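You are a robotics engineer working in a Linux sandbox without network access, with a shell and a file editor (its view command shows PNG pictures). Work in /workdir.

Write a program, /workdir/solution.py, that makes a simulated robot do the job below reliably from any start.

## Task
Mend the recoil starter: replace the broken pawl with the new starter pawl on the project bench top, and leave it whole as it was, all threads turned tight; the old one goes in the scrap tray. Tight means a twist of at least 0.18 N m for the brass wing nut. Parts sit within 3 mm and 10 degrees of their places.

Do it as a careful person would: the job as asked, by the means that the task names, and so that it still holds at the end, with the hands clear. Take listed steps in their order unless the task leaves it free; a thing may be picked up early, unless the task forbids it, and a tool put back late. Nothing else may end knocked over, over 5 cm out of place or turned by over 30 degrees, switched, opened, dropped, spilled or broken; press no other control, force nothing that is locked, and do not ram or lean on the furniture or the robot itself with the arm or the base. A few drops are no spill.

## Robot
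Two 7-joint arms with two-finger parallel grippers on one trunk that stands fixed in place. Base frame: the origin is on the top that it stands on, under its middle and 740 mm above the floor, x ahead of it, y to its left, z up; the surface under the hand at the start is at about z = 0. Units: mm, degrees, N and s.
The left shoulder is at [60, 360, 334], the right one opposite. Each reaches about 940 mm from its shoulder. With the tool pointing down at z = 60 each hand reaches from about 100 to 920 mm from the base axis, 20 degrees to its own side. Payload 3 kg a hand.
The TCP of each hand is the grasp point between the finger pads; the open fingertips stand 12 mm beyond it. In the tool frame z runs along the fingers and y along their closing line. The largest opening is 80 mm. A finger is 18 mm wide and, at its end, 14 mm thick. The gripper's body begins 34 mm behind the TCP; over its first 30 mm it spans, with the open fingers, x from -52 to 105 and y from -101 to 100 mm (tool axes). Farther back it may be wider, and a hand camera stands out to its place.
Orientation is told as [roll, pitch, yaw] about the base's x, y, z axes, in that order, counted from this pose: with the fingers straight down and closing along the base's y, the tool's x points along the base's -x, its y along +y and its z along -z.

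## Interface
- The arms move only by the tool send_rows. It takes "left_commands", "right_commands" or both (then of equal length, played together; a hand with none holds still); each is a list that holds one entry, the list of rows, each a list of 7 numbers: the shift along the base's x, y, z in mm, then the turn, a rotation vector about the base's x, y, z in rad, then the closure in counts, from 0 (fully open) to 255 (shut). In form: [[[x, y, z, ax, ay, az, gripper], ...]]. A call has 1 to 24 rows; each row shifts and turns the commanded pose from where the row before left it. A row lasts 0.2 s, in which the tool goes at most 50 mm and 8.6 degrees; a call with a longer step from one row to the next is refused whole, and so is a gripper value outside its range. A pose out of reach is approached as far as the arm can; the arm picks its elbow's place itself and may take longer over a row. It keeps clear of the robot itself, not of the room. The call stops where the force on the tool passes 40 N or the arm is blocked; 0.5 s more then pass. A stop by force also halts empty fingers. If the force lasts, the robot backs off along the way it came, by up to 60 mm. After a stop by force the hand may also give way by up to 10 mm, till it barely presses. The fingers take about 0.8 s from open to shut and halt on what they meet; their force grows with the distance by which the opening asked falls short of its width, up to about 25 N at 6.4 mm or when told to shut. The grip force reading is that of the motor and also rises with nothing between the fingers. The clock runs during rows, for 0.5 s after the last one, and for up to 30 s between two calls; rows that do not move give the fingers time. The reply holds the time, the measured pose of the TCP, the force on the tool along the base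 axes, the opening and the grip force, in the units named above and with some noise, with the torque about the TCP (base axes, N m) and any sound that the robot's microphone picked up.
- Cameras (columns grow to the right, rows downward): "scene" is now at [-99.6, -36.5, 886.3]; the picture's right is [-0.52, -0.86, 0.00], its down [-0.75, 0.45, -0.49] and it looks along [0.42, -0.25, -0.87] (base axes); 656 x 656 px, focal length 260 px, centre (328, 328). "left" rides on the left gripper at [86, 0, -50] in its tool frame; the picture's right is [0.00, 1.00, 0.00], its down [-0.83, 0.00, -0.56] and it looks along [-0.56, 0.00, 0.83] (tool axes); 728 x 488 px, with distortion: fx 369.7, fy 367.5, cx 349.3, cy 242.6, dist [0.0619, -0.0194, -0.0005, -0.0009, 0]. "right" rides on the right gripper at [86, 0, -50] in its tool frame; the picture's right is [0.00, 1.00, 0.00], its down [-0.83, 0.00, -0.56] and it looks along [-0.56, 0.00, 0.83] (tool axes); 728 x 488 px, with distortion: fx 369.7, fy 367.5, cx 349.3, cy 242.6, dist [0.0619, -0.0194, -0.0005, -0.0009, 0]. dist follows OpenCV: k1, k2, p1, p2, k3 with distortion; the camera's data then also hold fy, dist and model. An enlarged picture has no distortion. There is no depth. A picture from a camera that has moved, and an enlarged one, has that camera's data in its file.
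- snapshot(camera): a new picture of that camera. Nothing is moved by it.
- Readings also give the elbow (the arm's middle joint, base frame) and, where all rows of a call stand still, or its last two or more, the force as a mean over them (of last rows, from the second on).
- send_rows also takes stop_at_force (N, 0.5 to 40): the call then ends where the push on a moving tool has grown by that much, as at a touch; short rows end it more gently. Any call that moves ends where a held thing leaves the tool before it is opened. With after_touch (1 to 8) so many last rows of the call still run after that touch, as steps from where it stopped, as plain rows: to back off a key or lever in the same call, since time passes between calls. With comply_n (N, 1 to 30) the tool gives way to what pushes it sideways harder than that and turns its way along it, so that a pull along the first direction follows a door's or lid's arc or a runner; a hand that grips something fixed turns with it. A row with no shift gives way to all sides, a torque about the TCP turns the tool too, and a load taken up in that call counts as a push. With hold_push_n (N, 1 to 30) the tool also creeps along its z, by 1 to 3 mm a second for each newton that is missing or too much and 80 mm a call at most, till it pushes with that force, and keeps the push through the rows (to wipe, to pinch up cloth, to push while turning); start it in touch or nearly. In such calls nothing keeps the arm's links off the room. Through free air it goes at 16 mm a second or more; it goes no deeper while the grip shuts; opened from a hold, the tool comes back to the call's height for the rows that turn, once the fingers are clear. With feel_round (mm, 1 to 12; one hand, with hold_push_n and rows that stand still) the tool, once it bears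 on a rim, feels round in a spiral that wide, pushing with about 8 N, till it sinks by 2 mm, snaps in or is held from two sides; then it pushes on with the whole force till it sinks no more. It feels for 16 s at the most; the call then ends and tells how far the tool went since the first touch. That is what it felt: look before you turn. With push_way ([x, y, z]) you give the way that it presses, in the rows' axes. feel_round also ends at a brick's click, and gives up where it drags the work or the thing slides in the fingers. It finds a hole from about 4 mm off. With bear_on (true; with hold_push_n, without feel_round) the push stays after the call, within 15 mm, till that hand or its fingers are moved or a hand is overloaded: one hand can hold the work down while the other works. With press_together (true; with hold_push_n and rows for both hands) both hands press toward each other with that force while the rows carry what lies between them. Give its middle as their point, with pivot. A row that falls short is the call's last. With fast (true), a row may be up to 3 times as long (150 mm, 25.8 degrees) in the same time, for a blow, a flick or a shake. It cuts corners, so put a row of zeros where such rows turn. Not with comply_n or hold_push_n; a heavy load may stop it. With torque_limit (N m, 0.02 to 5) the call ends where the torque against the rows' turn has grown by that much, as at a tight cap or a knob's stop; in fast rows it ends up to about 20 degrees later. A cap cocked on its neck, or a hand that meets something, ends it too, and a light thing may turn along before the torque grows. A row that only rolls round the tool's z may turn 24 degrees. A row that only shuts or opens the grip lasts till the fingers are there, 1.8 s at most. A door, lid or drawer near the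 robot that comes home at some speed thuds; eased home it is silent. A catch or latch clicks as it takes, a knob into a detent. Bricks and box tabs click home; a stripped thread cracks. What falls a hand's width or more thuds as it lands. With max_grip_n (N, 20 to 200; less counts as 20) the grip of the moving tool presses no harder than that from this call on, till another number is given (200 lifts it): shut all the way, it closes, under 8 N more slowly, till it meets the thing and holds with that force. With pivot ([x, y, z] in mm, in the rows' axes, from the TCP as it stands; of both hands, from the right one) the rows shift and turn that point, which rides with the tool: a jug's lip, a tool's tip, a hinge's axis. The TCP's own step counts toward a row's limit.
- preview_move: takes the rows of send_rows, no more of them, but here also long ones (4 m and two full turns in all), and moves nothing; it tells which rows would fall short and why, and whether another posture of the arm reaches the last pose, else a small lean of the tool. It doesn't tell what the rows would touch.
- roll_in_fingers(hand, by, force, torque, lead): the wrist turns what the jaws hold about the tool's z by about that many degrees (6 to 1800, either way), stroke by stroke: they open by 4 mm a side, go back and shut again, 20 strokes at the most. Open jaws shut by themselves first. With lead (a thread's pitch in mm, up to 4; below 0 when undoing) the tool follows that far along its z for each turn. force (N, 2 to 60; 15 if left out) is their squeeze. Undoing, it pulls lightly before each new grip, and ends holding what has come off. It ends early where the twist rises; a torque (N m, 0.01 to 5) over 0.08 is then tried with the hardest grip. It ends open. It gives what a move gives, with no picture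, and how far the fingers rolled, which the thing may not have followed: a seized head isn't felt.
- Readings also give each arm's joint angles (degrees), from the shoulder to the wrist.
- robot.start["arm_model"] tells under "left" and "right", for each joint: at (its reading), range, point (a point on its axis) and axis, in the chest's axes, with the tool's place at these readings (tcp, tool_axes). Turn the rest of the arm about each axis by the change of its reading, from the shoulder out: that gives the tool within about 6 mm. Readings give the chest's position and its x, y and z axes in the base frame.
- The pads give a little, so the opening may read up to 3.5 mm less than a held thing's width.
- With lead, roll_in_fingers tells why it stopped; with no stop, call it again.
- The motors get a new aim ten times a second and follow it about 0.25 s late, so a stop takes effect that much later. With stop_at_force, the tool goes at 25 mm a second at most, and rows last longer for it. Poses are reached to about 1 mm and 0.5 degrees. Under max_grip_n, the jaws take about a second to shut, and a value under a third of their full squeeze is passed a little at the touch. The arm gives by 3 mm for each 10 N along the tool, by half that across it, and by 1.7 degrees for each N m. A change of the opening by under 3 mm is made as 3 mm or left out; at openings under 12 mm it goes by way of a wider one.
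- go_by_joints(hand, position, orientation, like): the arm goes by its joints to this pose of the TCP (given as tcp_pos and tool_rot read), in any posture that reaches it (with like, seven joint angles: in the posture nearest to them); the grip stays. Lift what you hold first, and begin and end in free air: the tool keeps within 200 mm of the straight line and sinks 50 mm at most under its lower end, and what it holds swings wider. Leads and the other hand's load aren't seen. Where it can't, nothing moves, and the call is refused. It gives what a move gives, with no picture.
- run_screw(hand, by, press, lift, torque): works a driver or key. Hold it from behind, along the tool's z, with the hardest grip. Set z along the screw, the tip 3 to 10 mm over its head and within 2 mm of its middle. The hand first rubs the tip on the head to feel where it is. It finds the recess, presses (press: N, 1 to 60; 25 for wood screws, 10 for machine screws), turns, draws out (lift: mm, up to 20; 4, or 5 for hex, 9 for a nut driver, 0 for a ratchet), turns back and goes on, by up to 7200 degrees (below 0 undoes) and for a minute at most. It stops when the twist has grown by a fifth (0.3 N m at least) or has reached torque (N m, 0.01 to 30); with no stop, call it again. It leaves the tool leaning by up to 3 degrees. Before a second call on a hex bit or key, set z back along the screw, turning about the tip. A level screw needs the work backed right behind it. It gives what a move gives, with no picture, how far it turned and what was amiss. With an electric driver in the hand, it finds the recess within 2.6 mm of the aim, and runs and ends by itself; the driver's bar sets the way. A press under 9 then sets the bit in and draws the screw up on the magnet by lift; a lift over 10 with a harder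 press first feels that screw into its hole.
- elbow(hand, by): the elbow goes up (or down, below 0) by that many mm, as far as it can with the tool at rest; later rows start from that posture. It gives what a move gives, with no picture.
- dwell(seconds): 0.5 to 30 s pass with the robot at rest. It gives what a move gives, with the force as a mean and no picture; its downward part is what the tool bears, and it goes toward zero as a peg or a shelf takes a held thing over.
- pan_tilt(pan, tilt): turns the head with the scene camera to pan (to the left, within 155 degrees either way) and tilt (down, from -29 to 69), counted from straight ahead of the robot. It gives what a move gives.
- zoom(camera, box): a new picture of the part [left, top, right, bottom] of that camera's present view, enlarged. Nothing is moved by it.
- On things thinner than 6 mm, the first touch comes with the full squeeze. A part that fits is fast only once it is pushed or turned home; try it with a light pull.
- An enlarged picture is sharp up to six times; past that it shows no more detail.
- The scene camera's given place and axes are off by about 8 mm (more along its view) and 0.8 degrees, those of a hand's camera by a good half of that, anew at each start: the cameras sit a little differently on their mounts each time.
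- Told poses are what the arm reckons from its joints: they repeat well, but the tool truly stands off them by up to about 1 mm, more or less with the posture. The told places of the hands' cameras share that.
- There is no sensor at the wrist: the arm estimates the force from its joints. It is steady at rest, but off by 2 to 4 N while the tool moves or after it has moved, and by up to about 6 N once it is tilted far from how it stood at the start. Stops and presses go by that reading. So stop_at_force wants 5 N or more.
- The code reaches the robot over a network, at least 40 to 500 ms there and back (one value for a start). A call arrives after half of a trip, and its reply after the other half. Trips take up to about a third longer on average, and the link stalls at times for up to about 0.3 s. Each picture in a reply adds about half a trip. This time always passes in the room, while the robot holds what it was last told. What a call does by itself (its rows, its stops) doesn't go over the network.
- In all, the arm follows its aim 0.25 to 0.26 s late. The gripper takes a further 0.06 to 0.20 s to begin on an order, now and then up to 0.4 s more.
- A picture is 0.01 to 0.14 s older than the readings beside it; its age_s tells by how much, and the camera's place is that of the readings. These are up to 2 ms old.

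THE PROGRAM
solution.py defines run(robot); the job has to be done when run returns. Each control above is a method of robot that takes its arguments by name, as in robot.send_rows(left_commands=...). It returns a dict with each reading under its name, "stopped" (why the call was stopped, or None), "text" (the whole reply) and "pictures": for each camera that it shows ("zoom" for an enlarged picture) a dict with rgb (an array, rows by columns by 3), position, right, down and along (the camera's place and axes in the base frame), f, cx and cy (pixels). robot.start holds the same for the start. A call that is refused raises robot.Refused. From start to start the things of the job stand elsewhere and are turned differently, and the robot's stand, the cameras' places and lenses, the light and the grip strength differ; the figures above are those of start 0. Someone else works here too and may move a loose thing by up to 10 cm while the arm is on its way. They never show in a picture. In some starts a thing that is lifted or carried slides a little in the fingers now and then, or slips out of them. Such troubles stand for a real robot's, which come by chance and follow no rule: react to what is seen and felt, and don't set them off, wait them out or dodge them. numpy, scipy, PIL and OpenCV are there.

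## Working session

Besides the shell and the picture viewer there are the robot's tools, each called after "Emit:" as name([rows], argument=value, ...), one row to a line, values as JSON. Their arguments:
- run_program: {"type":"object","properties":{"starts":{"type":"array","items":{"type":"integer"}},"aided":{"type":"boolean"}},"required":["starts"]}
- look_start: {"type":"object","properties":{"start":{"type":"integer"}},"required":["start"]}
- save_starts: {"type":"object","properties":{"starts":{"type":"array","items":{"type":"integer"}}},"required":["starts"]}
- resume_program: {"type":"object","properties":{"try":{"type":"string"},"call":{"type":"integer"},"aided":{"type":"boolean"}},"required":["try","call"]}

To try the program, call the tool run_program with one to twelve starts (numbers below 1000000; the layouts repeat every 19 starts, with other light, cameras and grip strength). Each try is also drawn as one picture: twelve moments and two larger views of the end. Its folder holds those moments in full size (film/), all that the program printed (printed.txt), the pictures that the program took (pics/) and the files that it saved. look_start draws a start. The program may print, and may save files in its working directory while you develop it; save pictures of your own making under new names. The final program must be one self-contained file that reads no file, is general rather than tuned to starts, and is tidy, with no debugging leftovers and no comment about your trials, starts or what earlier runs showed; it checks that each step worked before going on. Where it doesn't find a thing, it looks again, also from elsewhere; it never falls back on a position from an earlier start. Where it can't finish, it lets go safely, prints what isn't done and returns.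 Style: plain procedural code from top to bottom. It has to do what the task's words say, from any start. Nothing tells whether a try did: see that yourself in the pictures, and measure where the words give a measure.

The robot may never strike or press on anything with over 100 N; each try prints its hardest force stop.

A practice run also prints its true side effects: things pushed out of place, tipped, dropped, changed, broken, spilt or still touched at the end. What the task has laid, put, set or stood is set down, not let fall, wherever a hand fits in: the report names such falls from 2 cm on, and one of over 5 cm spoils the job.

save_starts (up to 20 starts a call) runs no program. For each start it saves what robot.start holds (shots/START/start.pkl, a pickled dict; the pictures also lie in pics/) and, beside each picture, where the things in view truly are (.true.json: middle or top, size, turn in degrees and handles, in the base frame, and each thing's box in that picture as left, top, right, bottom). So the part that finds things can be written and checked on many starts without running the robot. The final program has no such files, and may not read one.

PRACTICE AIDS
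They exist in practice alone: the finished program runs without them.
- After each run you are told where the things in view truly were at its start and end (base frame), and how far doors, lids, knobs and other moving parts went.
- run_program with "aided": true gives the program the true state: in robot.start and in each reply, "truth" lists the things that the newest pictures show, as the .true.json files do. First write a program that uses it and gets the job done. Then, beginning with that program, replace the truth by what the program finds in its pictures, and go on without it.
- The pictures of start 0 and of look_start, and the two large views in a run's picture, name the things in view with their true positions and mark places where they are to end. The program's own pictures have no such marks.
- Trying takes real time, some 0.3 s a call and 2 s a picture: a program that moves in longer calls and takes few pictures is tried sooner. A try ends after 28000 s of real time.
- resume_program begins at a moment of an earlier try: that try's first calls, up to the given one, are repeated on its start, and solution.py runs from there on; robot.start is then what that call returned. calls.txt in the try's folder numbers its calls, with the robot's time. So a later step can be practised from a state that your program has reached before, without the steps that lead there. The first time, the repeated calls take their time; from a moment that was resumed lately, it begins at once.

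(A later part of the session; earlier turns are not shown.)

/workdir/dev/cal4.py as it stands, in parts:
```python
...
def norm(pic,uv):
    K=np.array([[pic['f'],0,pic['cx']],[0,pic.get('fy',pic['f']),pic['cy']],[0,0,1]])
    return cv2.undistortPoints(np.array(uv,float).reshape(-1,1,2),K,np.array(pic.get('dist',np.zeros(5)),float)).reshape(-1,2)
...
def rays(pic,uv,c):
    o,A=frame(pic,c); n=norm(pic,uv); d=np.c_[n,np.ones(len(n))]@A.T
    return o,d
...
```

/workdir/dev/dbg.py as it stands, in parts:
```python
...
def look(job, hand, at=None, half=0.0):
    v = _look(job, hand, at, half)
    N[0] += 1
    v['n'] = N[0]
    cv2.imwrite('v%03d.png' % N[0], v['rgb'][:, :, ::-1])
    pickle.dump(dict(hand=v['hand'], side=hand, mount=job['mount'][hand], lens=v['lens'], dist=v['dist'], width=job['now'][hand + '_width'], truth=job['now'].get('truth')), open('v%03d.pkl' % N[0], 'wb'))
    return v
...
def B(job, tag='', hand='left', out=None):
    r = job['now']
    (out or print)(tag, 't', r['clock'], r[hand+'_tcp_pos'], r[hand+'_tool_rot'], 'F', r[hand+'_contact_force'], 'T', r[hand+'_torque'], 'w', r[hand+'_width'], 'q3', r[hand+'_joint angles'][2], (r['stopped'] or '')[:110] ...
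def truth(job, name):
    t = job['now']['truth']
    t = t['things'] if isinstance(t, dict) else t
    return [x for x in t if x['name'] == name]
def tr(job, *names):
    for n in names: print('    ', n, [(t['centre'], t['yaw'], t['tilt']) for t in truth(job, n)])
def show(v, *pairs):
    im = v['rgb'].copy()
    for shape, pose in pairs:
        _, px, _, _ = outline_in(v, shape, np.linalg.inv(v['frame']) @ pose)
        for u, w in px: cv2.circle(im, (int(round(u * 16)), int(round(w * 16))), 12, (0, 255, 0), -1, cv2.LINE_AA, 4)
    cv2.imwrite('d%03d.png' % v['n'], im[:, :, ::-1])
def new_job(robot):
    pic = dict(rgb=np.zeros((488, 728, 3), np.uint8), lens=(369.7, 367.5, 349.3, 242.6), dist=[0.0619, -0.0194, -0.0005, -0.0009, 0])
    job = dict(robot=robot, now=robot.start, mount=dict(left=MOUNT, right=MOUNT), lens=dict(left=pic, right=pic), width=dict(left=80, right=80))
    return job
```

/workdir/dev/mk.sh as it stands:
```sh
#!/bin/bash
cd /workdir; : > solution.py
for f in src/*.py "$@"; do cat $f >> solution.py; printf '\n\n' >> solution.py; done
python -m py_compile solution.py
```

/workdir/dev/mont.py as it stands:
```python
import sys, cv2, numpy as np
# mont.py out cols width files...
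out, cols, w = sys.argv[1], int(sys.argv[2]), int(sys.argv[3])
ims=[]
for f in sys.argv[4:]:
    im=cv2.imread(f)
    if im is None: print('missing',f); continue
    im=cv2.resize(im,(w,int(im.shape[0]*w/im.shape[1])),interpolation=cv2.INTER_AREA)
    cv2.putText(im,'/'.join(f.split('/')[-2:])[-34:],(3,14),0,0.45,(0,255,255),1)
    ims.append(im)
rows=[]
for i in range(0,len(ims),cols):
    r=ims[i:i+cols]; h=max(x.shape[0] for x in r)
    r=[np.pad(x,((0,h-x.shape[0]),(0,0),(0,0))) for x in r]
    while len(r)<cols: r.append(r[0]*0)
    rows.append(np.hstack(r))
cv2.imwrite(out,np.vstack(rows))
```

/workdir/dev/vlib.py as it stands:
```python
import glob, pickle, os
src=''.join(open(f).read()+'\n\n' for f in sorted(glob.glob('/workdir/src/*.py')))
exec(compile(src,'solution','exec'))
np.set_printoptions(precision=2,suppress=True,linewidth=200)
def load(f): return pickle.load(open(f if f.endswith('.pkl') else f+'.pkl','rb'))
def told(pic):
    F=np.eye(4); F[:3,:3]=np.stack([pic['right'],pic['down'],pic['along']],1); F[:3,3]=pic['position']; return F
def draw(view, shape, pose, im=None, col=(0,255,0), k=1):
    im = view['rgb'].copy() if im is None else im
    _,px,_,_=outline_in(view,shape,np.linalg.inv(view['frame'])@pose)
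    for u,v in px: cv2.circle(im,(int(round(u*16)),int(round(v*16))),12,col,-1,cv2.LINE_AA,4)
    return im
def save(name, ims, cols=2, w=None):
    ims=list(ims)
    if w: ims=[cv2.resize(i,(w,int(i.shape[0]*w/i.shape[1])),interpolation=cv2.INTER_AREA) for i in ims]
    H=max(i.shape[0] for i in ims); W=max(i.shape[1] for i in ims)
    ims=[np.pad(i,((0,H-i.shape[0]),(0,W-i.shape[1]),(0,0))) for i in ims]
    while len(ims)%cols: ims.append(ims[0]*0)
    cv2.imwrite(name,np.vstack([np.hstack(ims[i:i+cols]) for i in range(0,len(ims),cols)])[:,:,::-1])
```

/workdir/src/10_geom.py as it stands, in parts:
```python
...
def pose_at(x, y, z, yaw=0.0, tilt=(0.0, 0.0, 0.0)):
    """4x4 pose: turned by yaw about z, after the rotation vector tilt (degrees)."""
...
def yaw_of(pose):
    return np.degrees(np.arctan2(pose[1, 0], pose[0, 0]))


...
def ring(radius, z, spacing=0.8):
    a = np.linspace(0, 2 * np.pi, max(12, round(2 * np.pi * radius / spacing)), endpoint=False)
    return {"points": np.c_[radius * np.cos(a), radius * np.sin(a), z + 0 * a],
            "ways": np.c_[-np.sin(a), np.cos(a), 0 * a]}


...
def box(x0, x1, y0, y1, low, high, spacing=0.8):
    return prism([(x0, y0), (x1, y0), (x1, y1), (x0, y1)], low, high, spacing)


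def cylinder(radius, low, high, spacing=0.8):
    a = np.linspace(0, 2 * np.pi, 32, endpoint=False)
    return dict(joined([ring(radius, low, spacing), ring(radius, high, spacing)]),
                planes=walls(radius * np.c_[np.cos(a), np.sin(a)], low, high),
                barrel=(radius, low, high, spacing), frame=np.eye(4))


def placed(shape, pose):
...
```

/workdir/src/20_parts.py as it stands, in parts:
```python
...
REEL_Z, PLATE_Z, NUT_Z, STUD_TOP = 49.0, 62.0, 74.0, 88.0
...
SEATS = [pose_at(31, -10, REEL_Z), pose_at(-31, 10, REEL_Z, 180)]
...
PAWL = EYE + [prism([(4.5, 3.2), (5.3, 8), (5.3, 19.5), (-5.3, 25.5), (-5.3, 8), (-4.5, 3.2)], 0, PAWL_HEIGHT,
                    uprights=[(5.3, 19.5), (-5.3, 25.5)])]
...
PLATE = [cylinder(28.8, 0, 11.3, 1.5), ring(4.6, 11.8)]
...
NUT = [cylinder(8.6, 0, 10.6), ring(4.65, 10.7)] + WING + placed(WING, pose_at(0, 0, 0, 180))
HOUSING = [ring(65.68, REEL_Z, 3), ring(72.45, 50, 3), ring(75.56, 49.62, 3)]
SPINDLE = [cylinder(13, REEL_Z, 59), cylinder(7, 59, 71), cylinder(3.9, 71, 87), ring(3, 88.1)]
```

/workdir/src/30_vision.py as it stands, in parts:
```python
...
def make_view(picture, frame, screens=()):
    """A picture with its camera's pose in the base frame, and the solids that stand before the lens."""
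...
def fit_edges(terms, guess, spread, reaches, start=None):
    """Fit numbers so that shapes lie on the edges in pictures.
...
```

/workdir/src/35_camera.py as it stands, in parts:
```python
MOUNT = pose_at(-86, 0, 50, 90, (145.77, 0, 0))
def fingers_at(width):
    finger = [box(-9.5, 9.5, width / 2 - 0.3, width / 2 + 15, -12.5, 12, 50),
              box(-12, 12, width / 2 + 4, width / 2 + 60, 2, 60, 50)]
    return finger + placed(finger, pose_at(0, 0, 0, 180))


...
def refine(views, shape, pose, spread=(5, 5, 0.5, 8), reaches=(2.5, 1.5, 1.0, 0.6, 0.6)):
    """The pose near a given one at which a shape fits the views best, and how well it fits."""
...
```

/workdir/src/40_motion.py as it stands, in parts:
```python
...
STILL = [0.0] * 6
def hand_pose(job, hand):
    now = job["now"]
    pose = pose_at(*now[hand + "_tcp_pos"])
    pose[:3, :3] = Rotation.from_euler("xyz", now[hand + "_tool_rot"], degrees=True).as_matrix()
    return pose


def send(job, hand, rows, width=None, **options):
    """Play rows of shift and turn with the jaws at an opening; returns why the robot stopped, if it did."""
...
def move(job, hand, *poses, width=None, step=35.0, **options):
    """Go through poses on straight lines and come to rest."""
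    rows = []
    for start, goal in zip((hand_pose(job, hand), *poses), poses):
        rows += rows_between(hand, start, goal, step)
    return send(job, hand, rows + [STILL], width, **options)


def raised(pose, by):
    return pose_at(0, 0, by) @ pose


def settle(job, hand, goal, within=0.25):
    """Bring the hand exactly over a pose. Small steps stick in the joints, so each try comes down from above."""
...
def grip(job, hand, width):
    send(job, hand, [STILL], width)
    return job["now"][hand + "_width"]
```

View /workdir/pics/a.png

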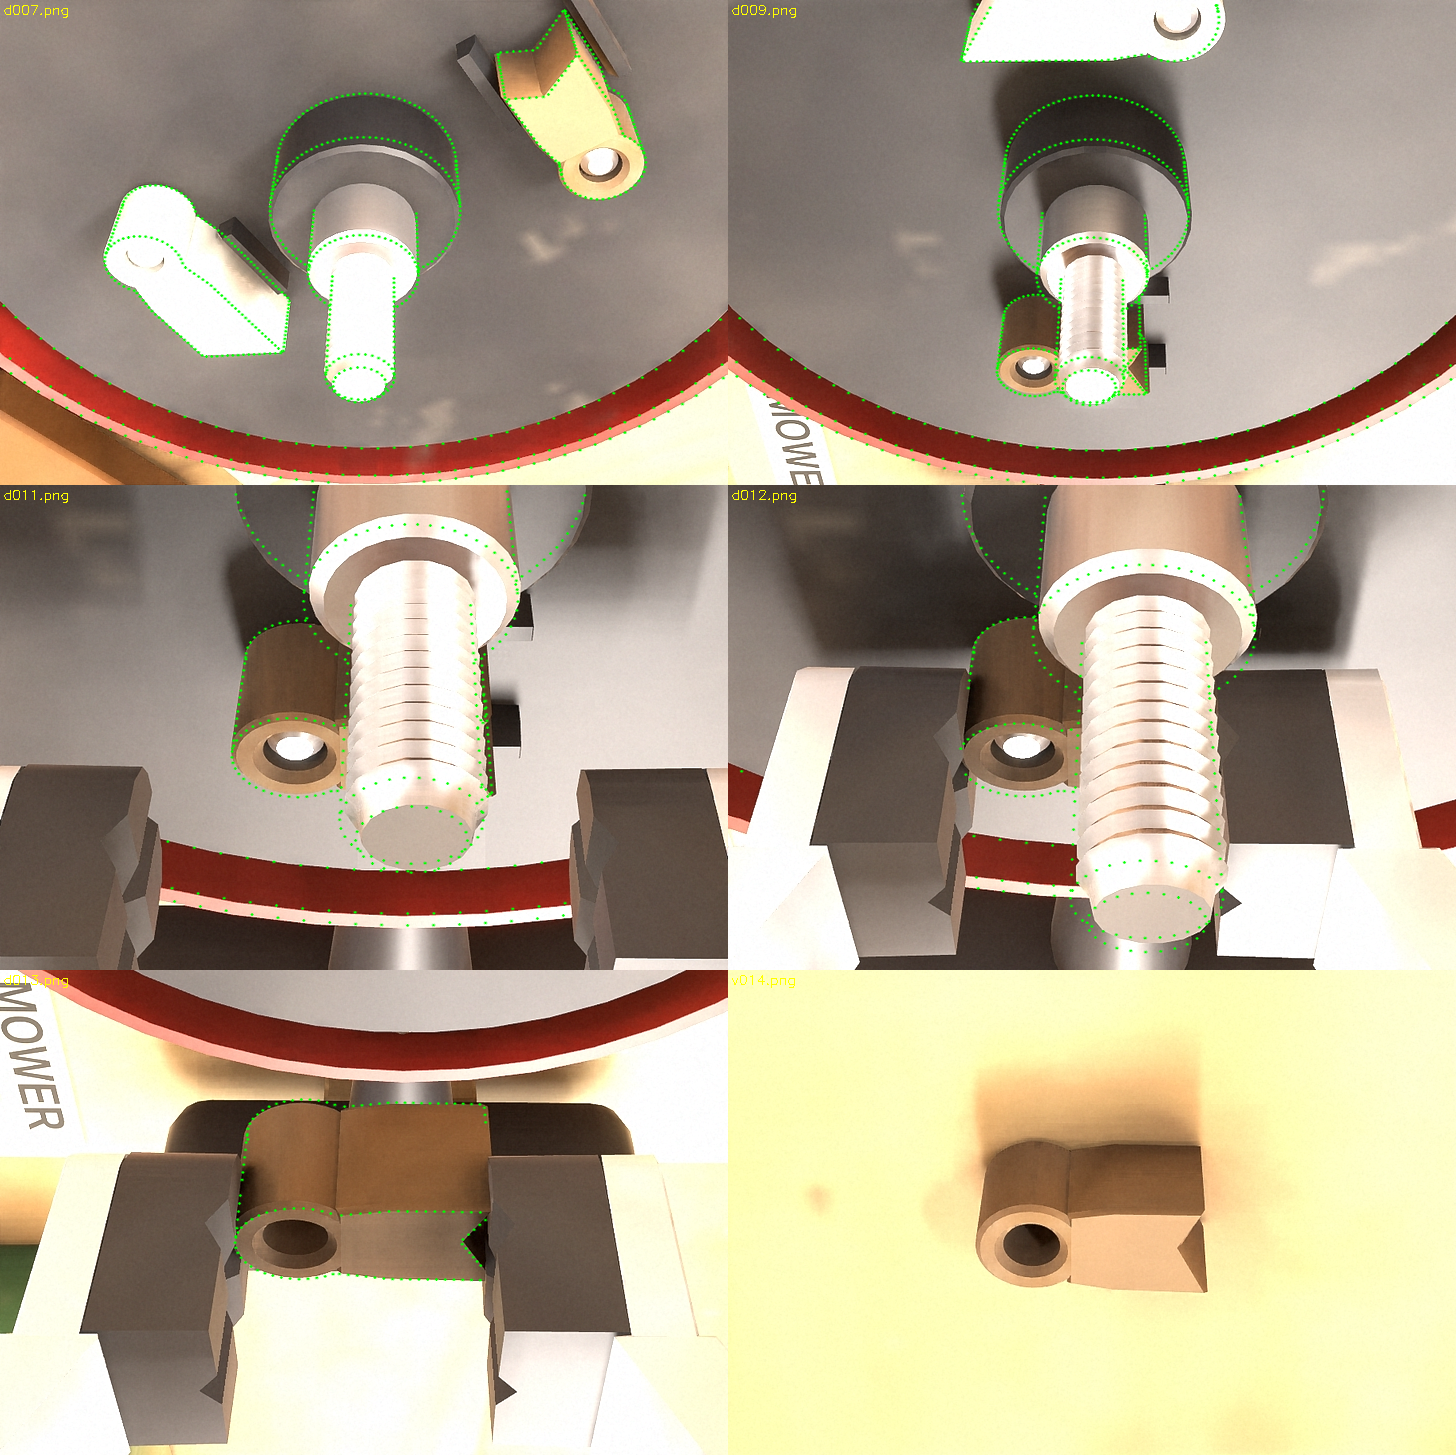

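View /workdir/pics/b.png

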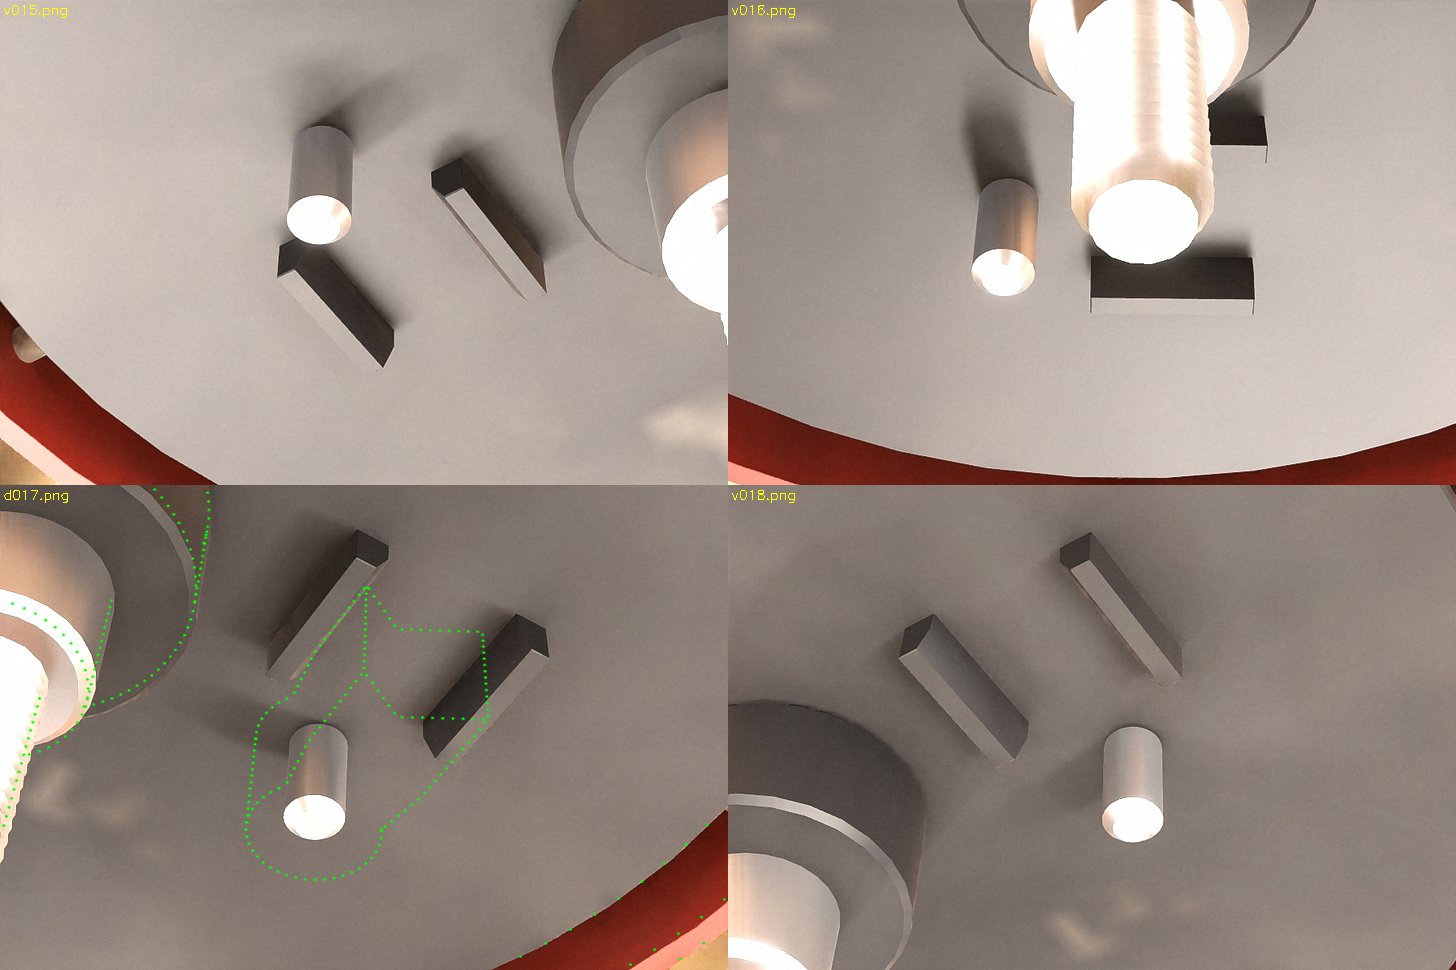

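```bash
cd /workdir; cat >> dev/vlib.py <<'EOF'
def view_of(run, n, mount=None, screens=True):
    d = load(f'runs/{run}/v{n:03d}')
    rgb = cv2.imread(f'runs/{run}/v{n:03d}.png')[:, :, ::-1].copy()
    m = d['mount'] if mount is None else mount
    fx, fy, cx, cy = d['lens']
    v = make_view(dict(rgb=rgb, f=fx, fy=fy, cx=cx, cy=cy, dist=d['dist']), d['hand'] @ m, placed(fingers_at(d['width']), np.linalg.inv(m)) if screens else [])
    v.update(hand=d['hand'], truth=d['truth'], width=d['width'], n=n, mount=m)
    return v
def pp(p):
    return '(%.2f %.2f %.2f | %.1f tilt %.1f)' % (*p[:3, 3], yaw_of(p), np.degrees(np.arccos(np.clip(p[2, 2], -1, 1))))
def fit_ring(V, P, R, z, scr=(), reach=(1.0,.6,.4,.3), xy=False):
    sh=[ring(R,0,max(.4,R/25))]
    def terms(y):
        o=[]
        for v,p in zip(V,P):
            C=np.linalg.inv(v['frame'])@p
            o.append((dict(v,screens=v['screens']+placed(scr,C)),sh,C@pose_at(y[2],y[3],y[1])@np.diag([y[0]/R,y[0]/R,1,1])))
        return o
    return fit_edges(terms,[R,z,0,0],[1,1]+[1 if xy else 1e-3]*2,reach)
def tri(obs):
    A=np.zeros((3,3)); b=np.zeros(3); rays=[]
    for v,P,(u,w) in obs:
        F=np.linalg.inv(P)@v['frame']; fx,fy,cx,cy=v['lens']
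        d=F[:3,:3]@[(u-cx)/fx,(w-cy)/fy,1]; d/=np.linalg.norm(d); M=np.eye(3)-np.outer(d,d); A+=M; b+=M@F[:3,3]; rays.append((M,F[:3,3]))
    x=np.linalg.solve(A,b); return x,max(np.linalg.norm(M@(x-o)) for M,o in rays)
def onz(v,P,u,w,z):
    F=np.linalg.inv(P)@v['frame']; fx,fy,cx,cy=v['lens']
    d=F[:3,:3]@[(u-cx)/fx,(w-cy)/fy,1]; return F[:3,3]+d*(z-F[2,3])/d[2]
EOF
cat > dev/m1.py <<'EOF'
import sys; sys.path.insert(0,'dev')
from vlib import *
R='007_start4'; S=load(f'runs/{R}/state'); m=S['mount']['left']; st=S['st']
V=[view_of(R,n,m) for n in (7,8,9,10,15,16,17,18)]
P=[st]*8
scr=[cylinder(12.5,49,59.5),cylinder(6.5,59,69),cylinder(3.7,69,86)]
for k,(r,z) in dict(bossb=(13,49),bosst=(13,59.8),bosst2=(12.5,60.3),shb=(7,60.5),sht=(7,70),sht2=(6,71),stop=(2.9,88),reel=(65.68,49)).items():
    print(k,fit_ring(V,P,r,z,scr,xy=True))
seat=st@SEATS[0]
for k,(r,z) in dict(pinb=(2.4,0),pint=(2.4,9),pint2=(1.2,10.5)).items():
    print(k,fit_ring(V[4:],[seat]*4,r,z,[cylinder(2.2,0,8.7)],xy=True))
v15,v16,v17,v18=V[4:]
for n,obs in dict(
 outer_near_top_out=[(v15,(277,274)),(v16,(1091-728,312)),(v17,(456,272))],
 outer_near_top_in=[(v15,(296,268)),(v16,(1091-728,298)),(v17,(436,274))],
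 outer_far_top_in=[(v15,(394,356)),(v16,(1254-728,298)),(v17,(525,172))],
 outer_far_top_out=[(v15,(383,367)),(v16,(1253-728,314)),(v17,(548,170))]).items(): print(n,tri([(v,seat,p) for v,p in obs]))
for v,pts in [(v15,[(432,172),(461,156),(280,246),(394,331)]),(v16,[(1091-728,256),(1253-728,259),(1265-728,116)]),(v17,[(357,530-485),(388,546-485),(517,614-485),(547,628-485),(424,722-485)]),(v18,[(1090-728,532-485),(1061-728,548-485),(933-728,614-485),(903-728,630-485),(1028-728,722-485)])]:
    print([onz(v,seat,*p,0)[:2] for p in pts])
EOF
python dev/m1.py
```

```text
bossb [12.92 49.46 -0.11  0.07]
bosst [12.92 60.53 -0.09  0.09]
bosst2 [12.92 60.53 -0.09  0.09]
shb [ 6.99 61.16 -0.08  0.08]
sht [ 6.99 70.06 -0.08  0.19]
sht2 [ 6.28 71.25  0.02  0.15]
stop [ 2.96 88.17 -0.09  0.32]
reel [65.73 48.9  -0.06  0.2 ]
pinb [ 2.54  0.38 -0.12 -0.12]
pint [ 2.52  9.14 -0.1  -0.11]
pint2 [ 1.59 10.26 -0.04 -0.04]
outer_near_top_out (array([9.42, 7.11, 3.32]), np.float64(0.23391454417459392))
outer_near_top_in (array([7.35, 6.94, 4.12]), np.float64(0.2789419899406052))
outer_far_top_in (array([ 6.68, 20.44,  4.48]), np.float64(1.0185598563178273))
outer_far_top_out (array([ 8.44, 20.98,  4.23]), np.float64(1.03804710420471))
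[array([-6.38,  7.1 ]), array([-9.32,  6.96]), array([9.07, 6.93]), array([ 6.32, 20.89])]
[array([6.28, 7.01]), array([ 6.58, 21.07]), array([-8.92, 21.27])]
[array([-8.68, 20.67]), array([-5.79, 20.67]), array([ 6.73, 20.53]), array([ 9.64, 20.65]), array([6.56, 6.68])]
[array([ 9.16, 20.52]), array([ 6.36, 20.48]), array([-6.18, 20.69]), array([-9.26, 20.7 ]), array([-6.23,  6.95])]
```

```bash
cd /workdir; python - <<'EOF'
s=open('/workdir/src/20_parts.py').read()
s=s.replace("SPINDLE = [cylinder(13, REEL_Z, 59), cylinder(7, 59, 71), cylinder(3.9, 71, 87), ring(3, 88.1)]",
"""SPINDLE = [cylinder(12.95, REEL_Z, 60.5), cylinder(7, 61, 70), cylinder(3.9, 70, 85.5), ring(2.95, 88.1)]
EMPTY_SEAT = [cylinder(2.5, 0, 9), box(6.3, 9.2, 7, 20.7, 0, 3.9), box(-9.2, -6.3, 7, 20.7, 0, 3.9)]""")
open('/workdir/src/20_parts.py','w').write(s)
EOF
cat > dev/e7.py <<'EOF'
def screened(v, shape, pose):
    return dict(v, screens=v['screens'] + placed(shape, np.linalg.inv(v['frame']) @ pose))
def fetch(job, shape, pose, g, width, half):
    L = 'left'
    G = pose @ g
    move(job, L, pose_at(*G[:2, 3], 125, yaw_of(G)), raised(G, 35), width=width)
    v = look(job, L, pose[:3, 3] + (0, 0, 5), half)
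    pose, a = refine([v], shape, pose, (5, 5, .5, 8), (4, 3, 2, 1, .6, .6)); show(v, (shape, pose)); print('found', pp(pose), a)
    G = pose @ g
    move(job, L, raised(G, 10)); settle(job, L, raised(G, 10), 0.4)
    move(job, L, G, step=2, stop_at_force=6); grip(job, L, 0); B(job, 'shut')
    held = np.linalg.inv(hand_pose(job, L)) @ pose
    move(job, L, raised(G, 15)); 
    return inhand(job, shape, held, half)
def inhand(job, shape, held, half, scr=None):
    L = 'left'; H = hand_pose(job, L)
    v = look(job, L, (H @ held)[:3, 3] + (0, 0, 5), half)
    if scr: v = screened(v, *scr)
    p, a = refine([v], shape, H @ held, (3, 3, 1, 8, 3, 3)); show(v, (shape, p)); print('held', pp(held), pp(np.linalg.inv(H) @ p), round(a, 2))
    return np.linalg.inv(H) @ p
def run(robot):
    job = new_job(robot); L = 'left'
    S = pickle.load(open('/workdir/runs/007_start4/state.pkl', 'rb')) if False else STATE
    job['mount'] = dict(left=np.array(S['mount']), right=MOUNT); st = np.array(S['st']); job['width'][L] = 36
    send(job, L, [STILL]); B(job)
    OPEN = HOUSING + SPINDLE + placed(PAWL, SEATS[1]) + placed(EMPTY_SEAT, SEATS[0])
    g = pose_at(-2.09, 10.06, 14.5, 11.7)
    held = fetch(job, PAWL, pose_at(185, -107, 12, -35) @ pose_at(0, -10, 0), g, 44, 24)
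    seat = st @ SEATS[0]
    G = seat @ np.linalg.inv(held); G = pose_at(*G[:3, 3], yaw_of(G))
    H = hand_pose(job, L)
    move(job, L, pose_at(*H[:2, 3], 120, yaw_of(H)), raised(G, 55)); 
    v = look(job, L); st2, a = refine([v], OPEN, st); show(v, (OPEN, st2)); print(pp(st), pp(st2), a)
    move(job, L, raised(G, 14))
    held = inhand(job, PAWL, held, 24, (SPINDLE, st))
    v = look(job, L); st2, a = refine([v], OPEN, st); show(v, (OPEN, st2)); print(pp(st), pp(st2), a)
    G = seat @ np.linalg.inv(held); print(pp(G))
    settle(job, L, raised(G, 13)); B(job, 'settled')
    for k in range(3):
        s = send(job, L, [[0, 0, -1.25, 0, 0, 0]] * 4, stop_at_force=6); B(job, 'down'); tr(job, 'starter pawl')
        if s: break
    inhand(job, PAWL, held, 24, (SPINDLE, st))
    grip(job, L, 42); move(job, L, raised(G, 50)); tr(job, 'starter pawl', 'recoil starter')
    # plate
    held = fetch(job, PLATE, pose_at(199, 40, 0, -42), pose_at(0, 0, 14), 80, 36)
    H = hand_pose(job, L); goal = st @ pose_at(0, 0, PLATE_Z)
    def over(goal, held, yaw):
        off = pose_at(0, 0, 0, yaw)[:3, :3] @ held[:3, 3]
        return pose_at(*(goal[:3, 3] - off), yaw)
    G = over(goal, held, -42)
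    move(job, L, pose_at(*H[:2, 3], 120, yaw_of(H)), raised(G, 45)); move(job, L, raised(G, 22))
    held = inhand(job, PLATE, held, 36)
    G = over(goal, held, -42); print(pp(G))
    settle(job, L, raised(G, 20)); B(job, 'settled')
    for k in range(5):
        s = send(job, L, [[0, 0, -1.25, 0, 0, 0]] * 4, stop_at_force=6); B(job, 'down')
        if s: break
    grip(job, L, 80); move(job, L, raised(G, 50)); tr(job, 'guide plate', 'recoil starter')
    held = fetch(job, NUT, pose_at(280, -21, 0, 89 - 180), pose_at(0, 0, 15), 46, 24)
    H = hand_pose(job, L); goal = st @ pose_at(0, 0, NUT_Z)
    G = over(goal, held, 15)
    move(job, L, pose_at(*H[:2, 3], 130, yaw_of(H)), raised(G, 40)); move(job, L, raised(G, 18))
    held = inhand(job, NUT, held, 24)
    G = over(goal, held, 15); print(pp(G))
    settle(job, L, raised(G, 16)); B(job, 'settled')
    for k in range(5):
        s = send(job, L, [[0, 0, -1.25, 0, 0, 0]] * 4, stop_at_force=6); B(job, 'down'); tr(job, 'brass wing nut')
        if s: break
    inhand(job, NUT, held, 24)
EOF
python - <<'EOF'
import pickle
S=pickle.load(open('/workdir/runs/007_start4/state.pkl','rb'))
open('/workdir/dev/st.py','w').write('STATE=%r\n'%dict(mount=S['mount']['left'].tolist(),st=S['st'].tolist()))
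EOF
sed -i "s/S = pickle.load.*else STATE/S = STATE/" dev/e7.py
dev/mk.sh dev/dbg.py dev/st.py dev/e7.py; tail -1 runs/007_start4/calls.txt
```

```text
207 376.4 s send_rows
```

Emit:
resume_program(try="007_start4", call=207, aided=true)

```text
start 4: the program ran to its end; ended at 504 s after 71 calls; force stops 0; side effects: starter nut is still touched; picture: runs/008_start4/film.png
truly, at the start (base frame, mm): recoil starter middle [385.0, -194.0, 44.0], turned -42.0 degrees; starter pawl middle [345.0, -158.0, 55.0], turned 138.0 degrees; guide plate middle [368.0, -179.0, 68.0], turned -42.0 degrees; starter pawl middle [185.0, -107.0, 18.0], turned -35.0 degrees; brass wing nut middle [368.0, -179.0, 83.0], turned -42.0 degrees; broken pawl middle [389.0, -203.0, 55.0], turned -42.0 degrees; scrap tray inside top [486.0, -448.0, 4.0], turned -41.0 degrees; scrap tray middle [486.0, -448.0, 15.0], turned -41.0 degrees; leaflet middle [677.0, -175.0, 133.0], turned -42.0 degrees; parts board middle [182.0, -112.0, 6.0], turned -35.0 degrees
truly, at the end (base frame, mm): recoil starter middle [385.0, -193.0, 44.0], turned -42.0 degrees; starter pawl middle [345.0, -157.0, 55.0], turned 138.0 degrees; guide plate middle [368.0, -178.0, 68.0], turned -90.0 degrees; starter pawl middle [391.0, -198.0, 55.0], turned -42.0 degrees; brass wing nut middle [368.0, -178.0, 90.0], turned -166.0 degrees; broken pawl middle [319.0, 40.0, 6.0], turned -43.0 degrees; scrap tray inside top [486.0, -448.0, 4.0], turned -41.0 degrees; parts board middle [182.0, -112.0, 6.0], turned -35.0 degrees; leaflet middle [677.0, -175.0, 133.0], turned -42.0 degrees; scrap tray middle [486.0, -448.0, 15.0], turned -41.0 degrees
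)]
held (1.22 -9.62 -14.58 | -10.0 tilt 0.9) (1.59 -10.07 -14.83 | -10.8 tilt 1.3) 0.63
     starter pawl [([345.0, -157.0, 55.0], 138.0, 0), ([391.0, -198.0, 55.0], -42.0, 0)]
     recoil starter [([384.0, -192.0, 44.0], -42.0, 0)]
found (199.49 39.90 -0.28 | -42.0 tilt 0.0) 0.9458200633282292
shut t 444.6 [199.1, 40.4, 12.8] [-0.2, -0.5, -42.2] F [-0.9, -1.0, 1.2] T [0.15, -0.17, 0.12] w 56.2 q3 -1.0 
held (0.51 -0.06 -13.08 | 0.2 tilt 0.5) (0.67 0.22 -13.27 | 0.2 tilt 0.1) 0.82
held (0.67 0.22 -13.27 | 0.2 tilt 0.1) (0.43 0.27 -13.17 | 0.2 tilt 0.1) 0.84
(367.67 -178.01 75.17 | -42.0 tilt 0.0)
settled t 454.2 [367.6, -178.0, 94.4] [0.0, -0.2, -42.2] F [2.4, 1.1, -1.5] T [-0.04, 0.1, 0.1] w 56.2 q3 16.7 
down t 456.0 [367.9, -178.6, 89.7] [0.0, -0.2, -42.2] F [0.0, 1.7, 0.2] T [-0.21, -0.02, 0.14] w 56.2 q3 16.5 
down t 457.8 [367.7, -178.3, 84.4] [0.0, -0.2, -42.2] F [-0.5, 1.1, -1.8] T [-0.17, -0.11, 0.25] w 56.2 q3 16.3 
down t 459.6 [367.9, -178.3, 80.3] [0.0, -0.2, -42.2] F [-0.6, -0.2, -2.1] T [0.0, -0.05, 0.2] w 56.2 q3 16.1 
down t 461.3 [368.0, -178.2, 75.4] [0.0, -0.2, -42.2] F [-0.2, 0.6, -1.2] T [-0.01, -0.02, 0.1] w 56.2 q3 15.9 
down t 462.8 [368.1, -178.3, 74.8] [0.0, -0.2, -42.2] F [0.0, 0.4, 0.0] T [0.07, -0.03, 0.08] w 56.2 q3 15.9 stopped in row 2 (left hand): the force on the tool changed by as much as was asked; the commanded pose now li
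     guide plate [([368.0, -178.0, 68.0], -90.0, 0)]
     recoil starter [([384.0, -192.0, 44.0], -42.0, 0)]
found (280.51 -21.39 0.26 | -90.6 tilt 0.0) 0.8249743664214658
shut t 485.6 [280.5, -21.1, 14.9] [0.1, 0.2, -90.4] F [0.3, -0.5, 0.0] T [0.19, -0.05, 0.05] w 17.1 q3 14.3 
held (0.35 -0.01 -14.64 | -0.2 tilt 0.2) (-0.49 0.14 -14.45 | -1.2 tilt 1.3) 0.72
held (-0.49 0.14 -14.45 | -1.2 tilt 1.3) (-0.22 0.18 -14.60 | -0.3 tilt 0.3) 0.81
(368.42 -178.21 88.60 | 15.0 tilt 0.0)
settled t 498.8 [368.6, -178.2, 105.0] [0.2, 0.1, 15.3] F [0.8, 1.1, -1.1] T [0.09, 0.03, 0.1] w 17.1 q3 12.5 
down t 500.6 [368.4, -178.9, 101.2] [0.2, 0.1, 15.3] F [-0.2, 2.0, 0.0] T [0.08, -0.1, 0.08] w 17.1 q3 12.4 
     brass wing nut [([368.0, -179.0, 95.0], -166.0, 0)]
down t 502.6 [368.1, -178.2, 96.1] [-0.1, 0.1, 15.3] F [1.4, 0.3, -1.6] T [0.1, 0.07, 0.2] w 17.1 q3 12.3 stopped in row 4 (left hand): the force on the tool changed by as much as was asked; the commanded pose now li
     brass wing nut [([368.0, -178.0, 90.0], -166.0, 0)]
held (-0.22 0.18 -14.60 | -0.3 tilt 0.3) (-0.54 0.28 -14.43 | -1.2 tilt 0.9) 0.75
```

```bash
cd /workdir/runs/008_start4; head -22 printed.txt; tail -1 calls.txt; python ../../dev/mont.py ../../pics/a.png 2 728 d001.png d002.png d004.png d006.png d009.png d013.png
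```

```text
 t 377.6 [367.8, -177.5, 125.0] [-0.1, -0.2, -42.2] F [-0.2, 0.2, -0.4] T [0.28, -0.01, -0.09] w 35.7 q3 12.6 
found (179.49 -115.64 12.04 | -35.6 tilt 0.0) 0.8841327259559348
shut t 397.2 [184.2, -106.2, 26.4] [-0.1, 0.0, -23.7] F [0.7, -0.2, 0.0] T [0.09, 0.03, 0.18] w 30.8 q3 9.3 
held (-0.51 -10.51 -14.38 | -11.9 tilt 0.1) (0.93 -9.70 -14.38 | -10.4 tilt 0.8) 0.91
(368.17 -178.10 0.00 | -41.3 tilt 0.0) (368.25 -177.82 -0.15 | -41.8 tilt 0.0) 0.7790706013619898
held (0.93 -9.70 -14.38 | -10.4 tilt 0.8) (1.22 -9.62 -14.58 | -10.0 tilt 0.9) 0.85
(368.17 -178.10 0.00 | -41.3 tilt 0.0) (368.15 -177.79 -0.15 | -41.7 tilt 0.0) 0.7435439621940915
(388.70 -197.03 63.50 | -31.3 tilt 0.9)
settled t 417.1 [388.0, -197.2, 76.8] [0.0, -1.1, -31.3] F [0.0, -1.3, -1.7] T [0.23, -0.04, 0.22] w 30.8 q3 10.4 
down t 418.8 [387.9, -196.9, 72.4] [0.0, -1.1, -31.3] F [-0.4, -1.6, -1.2] T [0.18, 0.0, 0.13] w 30.8 q3 10.3 
     starter pawl [([345.0, -157.0, 55.0], 138.0, 0), ([390.0, -198.0, 64.0], -42.0, 1)]
down t 420.6 [389.0, -197.2, 67.9] [0.0, -1.2, -31.2] F [1.5, -2.7, -0.9] T [0.37, -0.1, 0.11] w 30.8 q3 10.1 
     starter pawl [([345.0, -157.0, 55.0], 138.0, 0), ([391.0, -198.0, 60.0], -42.0, 1)]
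down t 422.4 [389.3, -197.2, 63.3] [0.0, -1.2, -31.2] F [2.3, -3.5, -0.3] T [0.31, -0.07, 0.27] w 30.8 q3 10.0 
     starter pawl [([345.0, -157.0, 55.0], 138.0, 0), ([391.0, -198.0, 55.0], -42.0, 1)]
held (1.22 -9.62 -14.58 | -10.0 tilt 0.9) (1.59 -10.07 -14.83 | -10.8 tilt 1.3) 0.63
     starter pawl [([345.0, -157.0, 55.0], 138.0, 0), ([391.0, -198.0, 55.0], -42.0, 0)]
     recoil starter [([384.0, -192.0, 44.0], -42.0, 0)]
found (199.49 39.90 -0.28 | -42.0 tilt 0.0) 0.9458200633282292
shut t 444.6 [199.1, 40.4, 12.8] [-0.2, -0.5, -42.2] F [-0.9, -1.0, 1.2] T [0.15, -0.17, 0.12] w 56.2 q3 -1.0 
held (0.51 -0.06 -13.08 | 0.2 tilt 0.5) (0.67 0.22 -13.27 | 0.2 tilt 0.1) 0.82
held (0.67 0.22 -13.27 | 0.2 tilt 0.1) (0.43 0.27 -13.17 | 0.2 tilt 0.1) 0.84
278 503.1 s zoom
```

View /workdir/pics/a.png

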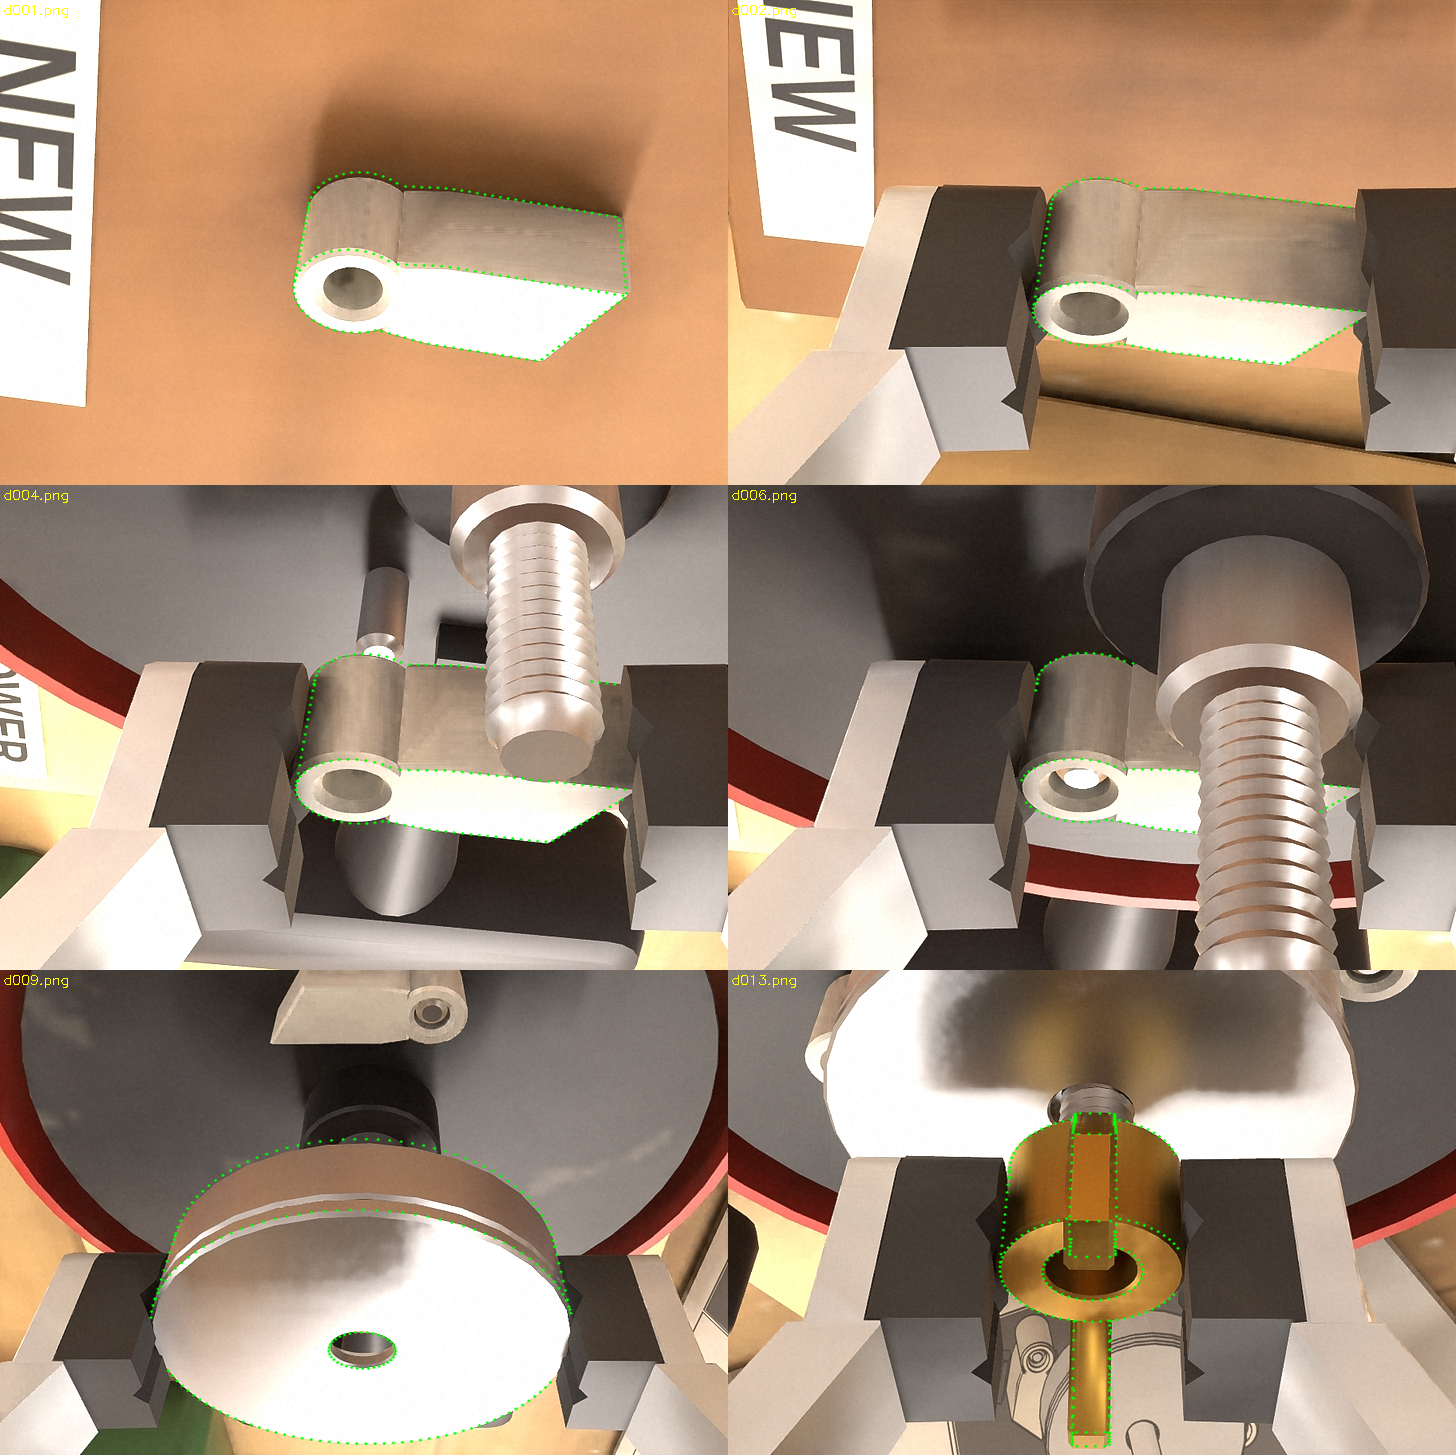

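```bash
cd /workdir; cat > dev/e8.py <<'EOF'
def run(robot):
    job = new_job(robot); L = 'left'
    job['mount'] = dict(left=np.array(STATE['mount']), right=MOUNT); st = np.array(STATE['st']); job['width'][L] = 0
    send(job, L, [STILL]*3); B(job); print([k for k in job['now']])
    c = hand_pose(job, L)[:3, 3]
    for k in range(17):
        s = send(job, L, [[0, 0, -0.625 / 12, 0, 0, -np.radians(15)]] * 12, torque_limit=0.15); r = job['now']
        n = truth(job, 'brass wing nut')[0]
        print(k, r['left_tcp_pos'], r['left_tool_rot'][2], r['left_contact_force'], r['left_torque'][2], n['centre'][2], n['yaw'], truth(job, 'recoil starter')[0]['yaw'], s)
        if s: break
        grip(job, L, 46); z = hand_pose(job, L)[2, 3]
        move(job, L, pose_at(368.2, -178.1, z, 15)); grip(job, L, 0)
    print(job['now']['text'])
EOF
dev/mk.sh dev/dbg.py dev/st.py dev/e8.py
```

```text
(no output)
```

Emit:
resume_program(try="008_start4", call=278, aided=true)

```text
start 4: the program ran to its end; ended at 520 s after 7 calls; force stops 0; side effects: starter nut is still touched; picture: runs/009_start4/film.png
truly, at the start (base frame, mm): recoil starter middle [385.0, -194.0, 44.0], turned -42.0 degrees; starter pawl middle [345.0, -158.0, 55.0], turned 138.0 degrees; guide plate middle [368.0, -179.0, 68.0], turned -42.0 degrees; starter pawl middle [185.0, -107.0, 18.0], turned -35.0 degrees; brass wing nut middle [368.0, -179.0, 83.0], turned -42.0 degrees; broken pawl middle [389.0, -203.0, 55.0], turned -42.0 degrees; scrap tray inside top [486.0, -448.0, 4.0], turned -41.0 degrees; scrap tray middle [486.0, -448.0, 15.0], turned -41.0 degrees; leaflet middle [677.0, -175.0, 133.0], turned -42.0 degrees; parts board middle [182.0, -112.0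, 6.0], turned -35.0 degrees
truly, at the end (base frame, mm): recoil starter middle [385.0, -193.0, 44.0], turned -42.0 degrees; starter pawl middle [345.0, -157.0, 55.0], turned 138.0 degrees; guide plate middle [368.0, -179.0, 68.0], turned -90.0 degrees; starter pawl middle [391.0, -199.0, 55.0], turned -42.0 degrees; brass wing nut middle [368.0, -178.0, 90.0], turned -22.0 degrees; broken pawl middle [319.0, 40.0, 6.0], turned -43.0 degrees; scrap tray inside top [486.0, -448.0, 4.0], turned -41.0 degrees; parts board middle [182.0, -112.0, 6.0], turned -35.0 degrees; leaflet middle [677.0, -175.0, 133.0], turned -42.0 degrees; scrap tray middle [486.0, -448.0, 15.0], turned -41.0 degrees
 t 504.9 [368.1, -178.0, 96.1] [-0.1, 0.1, 15.3] F [1.6, 0.0, -1.6] T [0.09, 0.06, 0.2] w 17.1 q3 12.3 
['stopped', 'text', 'clock', 'left_tcp_pos', 'left_tool_rot', 'left_contact_force', 'left_mean force', 'left_torque', 'left_width', 'left_grasp_force', 'left_joint angles', 'left_elbow', 'right_tcp_pos', 'right_tool_rot', 'right_contact_force', 'right_mean force', 'right_torque', 'right_width', 'right_grasp_force', 'right_joint angles', 'right_elbow', "left joints allow a turn about the tool's z of", 'chest position', 'chest axes', 'head pan, tilt', 'hardest press of base, trunk or arm so far', 'stops so far', 'truth', 'pictures']
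0 [368.3, -178.0, 95.3] -164.5 [0.9, 0.3, -0.9] 0.12 90.0 15.0 -42.0 None
1 [368.4, -178.3, 94.7] -20.9 [-2.8, 0.2, -1.3] 0.08 90.0 -22.0 -42.0 stopped in row 3 (left hand): the torque grew by the amount asked; the commanded pose is now the measured one
clock: 520.2
left_tcp_pos: [368.4, -178.3, 94.7]
left_tool_rot: [0.1, -0.2, -20.9]
left_contact_force: [-2.8, 0.2, -1.3]
left_torque: [0.1, -0.37, 0.08]
left_width: 17.1
left_grasp_force: 26.7
left_joint angles: [43.2, 33.1, 17.5, 111.2, -15.8, 37.8, 49.6]
left_elbow: [217.3, 179.2, 556.0]
right_tcp_pos: [449.9, -620.3, 350.0]
right_tool_rot: [0.0, 0.0, 0.0]
right_contact_force: [-0.9, -0.3, -1.9]
right_torque: [-0.01, 0.0, 0.15]
right_width: 80.2
right_grasp_force: 0.1
right_joint angles: [-21.3, -14.6, -11.7, 131.7, -3.3, 62.7, -31.1]
right_elbow: [53.0, -374.8, 659.9]
left joints allow a turn about the tool's z of: [280.0, -110.0]
chest position: [-0.1, -0.2, 334.0]
chest axes: [[1.0, 0.0, 0.0], [0.0, 1.0, 0.0], [0.0, 0.0, 1.0]]
head pan, tilt: [-29.2, 60.8]
hardest press of base, trunk or arm so far: 42 N
stops so far: 1
stopped in row 3 (left hand): the torque grew by the amount asked; the commanded pose is now the measured one
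```

```bash
cd /workdir; cat > dev/e8.py <<'EOF'
def run(robot):
    job = new_job(robot); L = 'left'
    job['mount'] = dict(left=np.array(STATE['mount']), right=MOUNT); st = np.array(STATE['st']); job['width'][L] = 0
    send(job, L, [STILL]*3); B(job)
    for k in range(16):
        T = []
        for j in range(6):
            s = send(job, L, [[0, 0, -0.625 / 12, 0, 0, -np.radians(15)]] * 2, torque_limit=0.4); r = job['now']
            T.append(r['left_torque'][2])
            if s or truth(job, 'recoil starter')[0]['yaw'] != -42: s = s or 'turned'; break
        n = truth(job, 'brass wing nut')[0]
        print(k, r['left_tcp_pos'], r['left_tool_rot'][2], r['left_contact_force'], T, n['centre'][2], n['yaw'], truth(job, 'recoil starter')[0]['yaw'], s)
        if s: break
        grip(job, L, 46); z = hand_pose(job, L)[2, 3]
        move(job, L, pose_at(368.2, -178.1, 95.4 - 0.625 * k, 15)); grip(job, L, 0)
EOF
dev/mk.sh dev/dbg.py dev/st.py dev/e8.py
```

```text
(no output)
```

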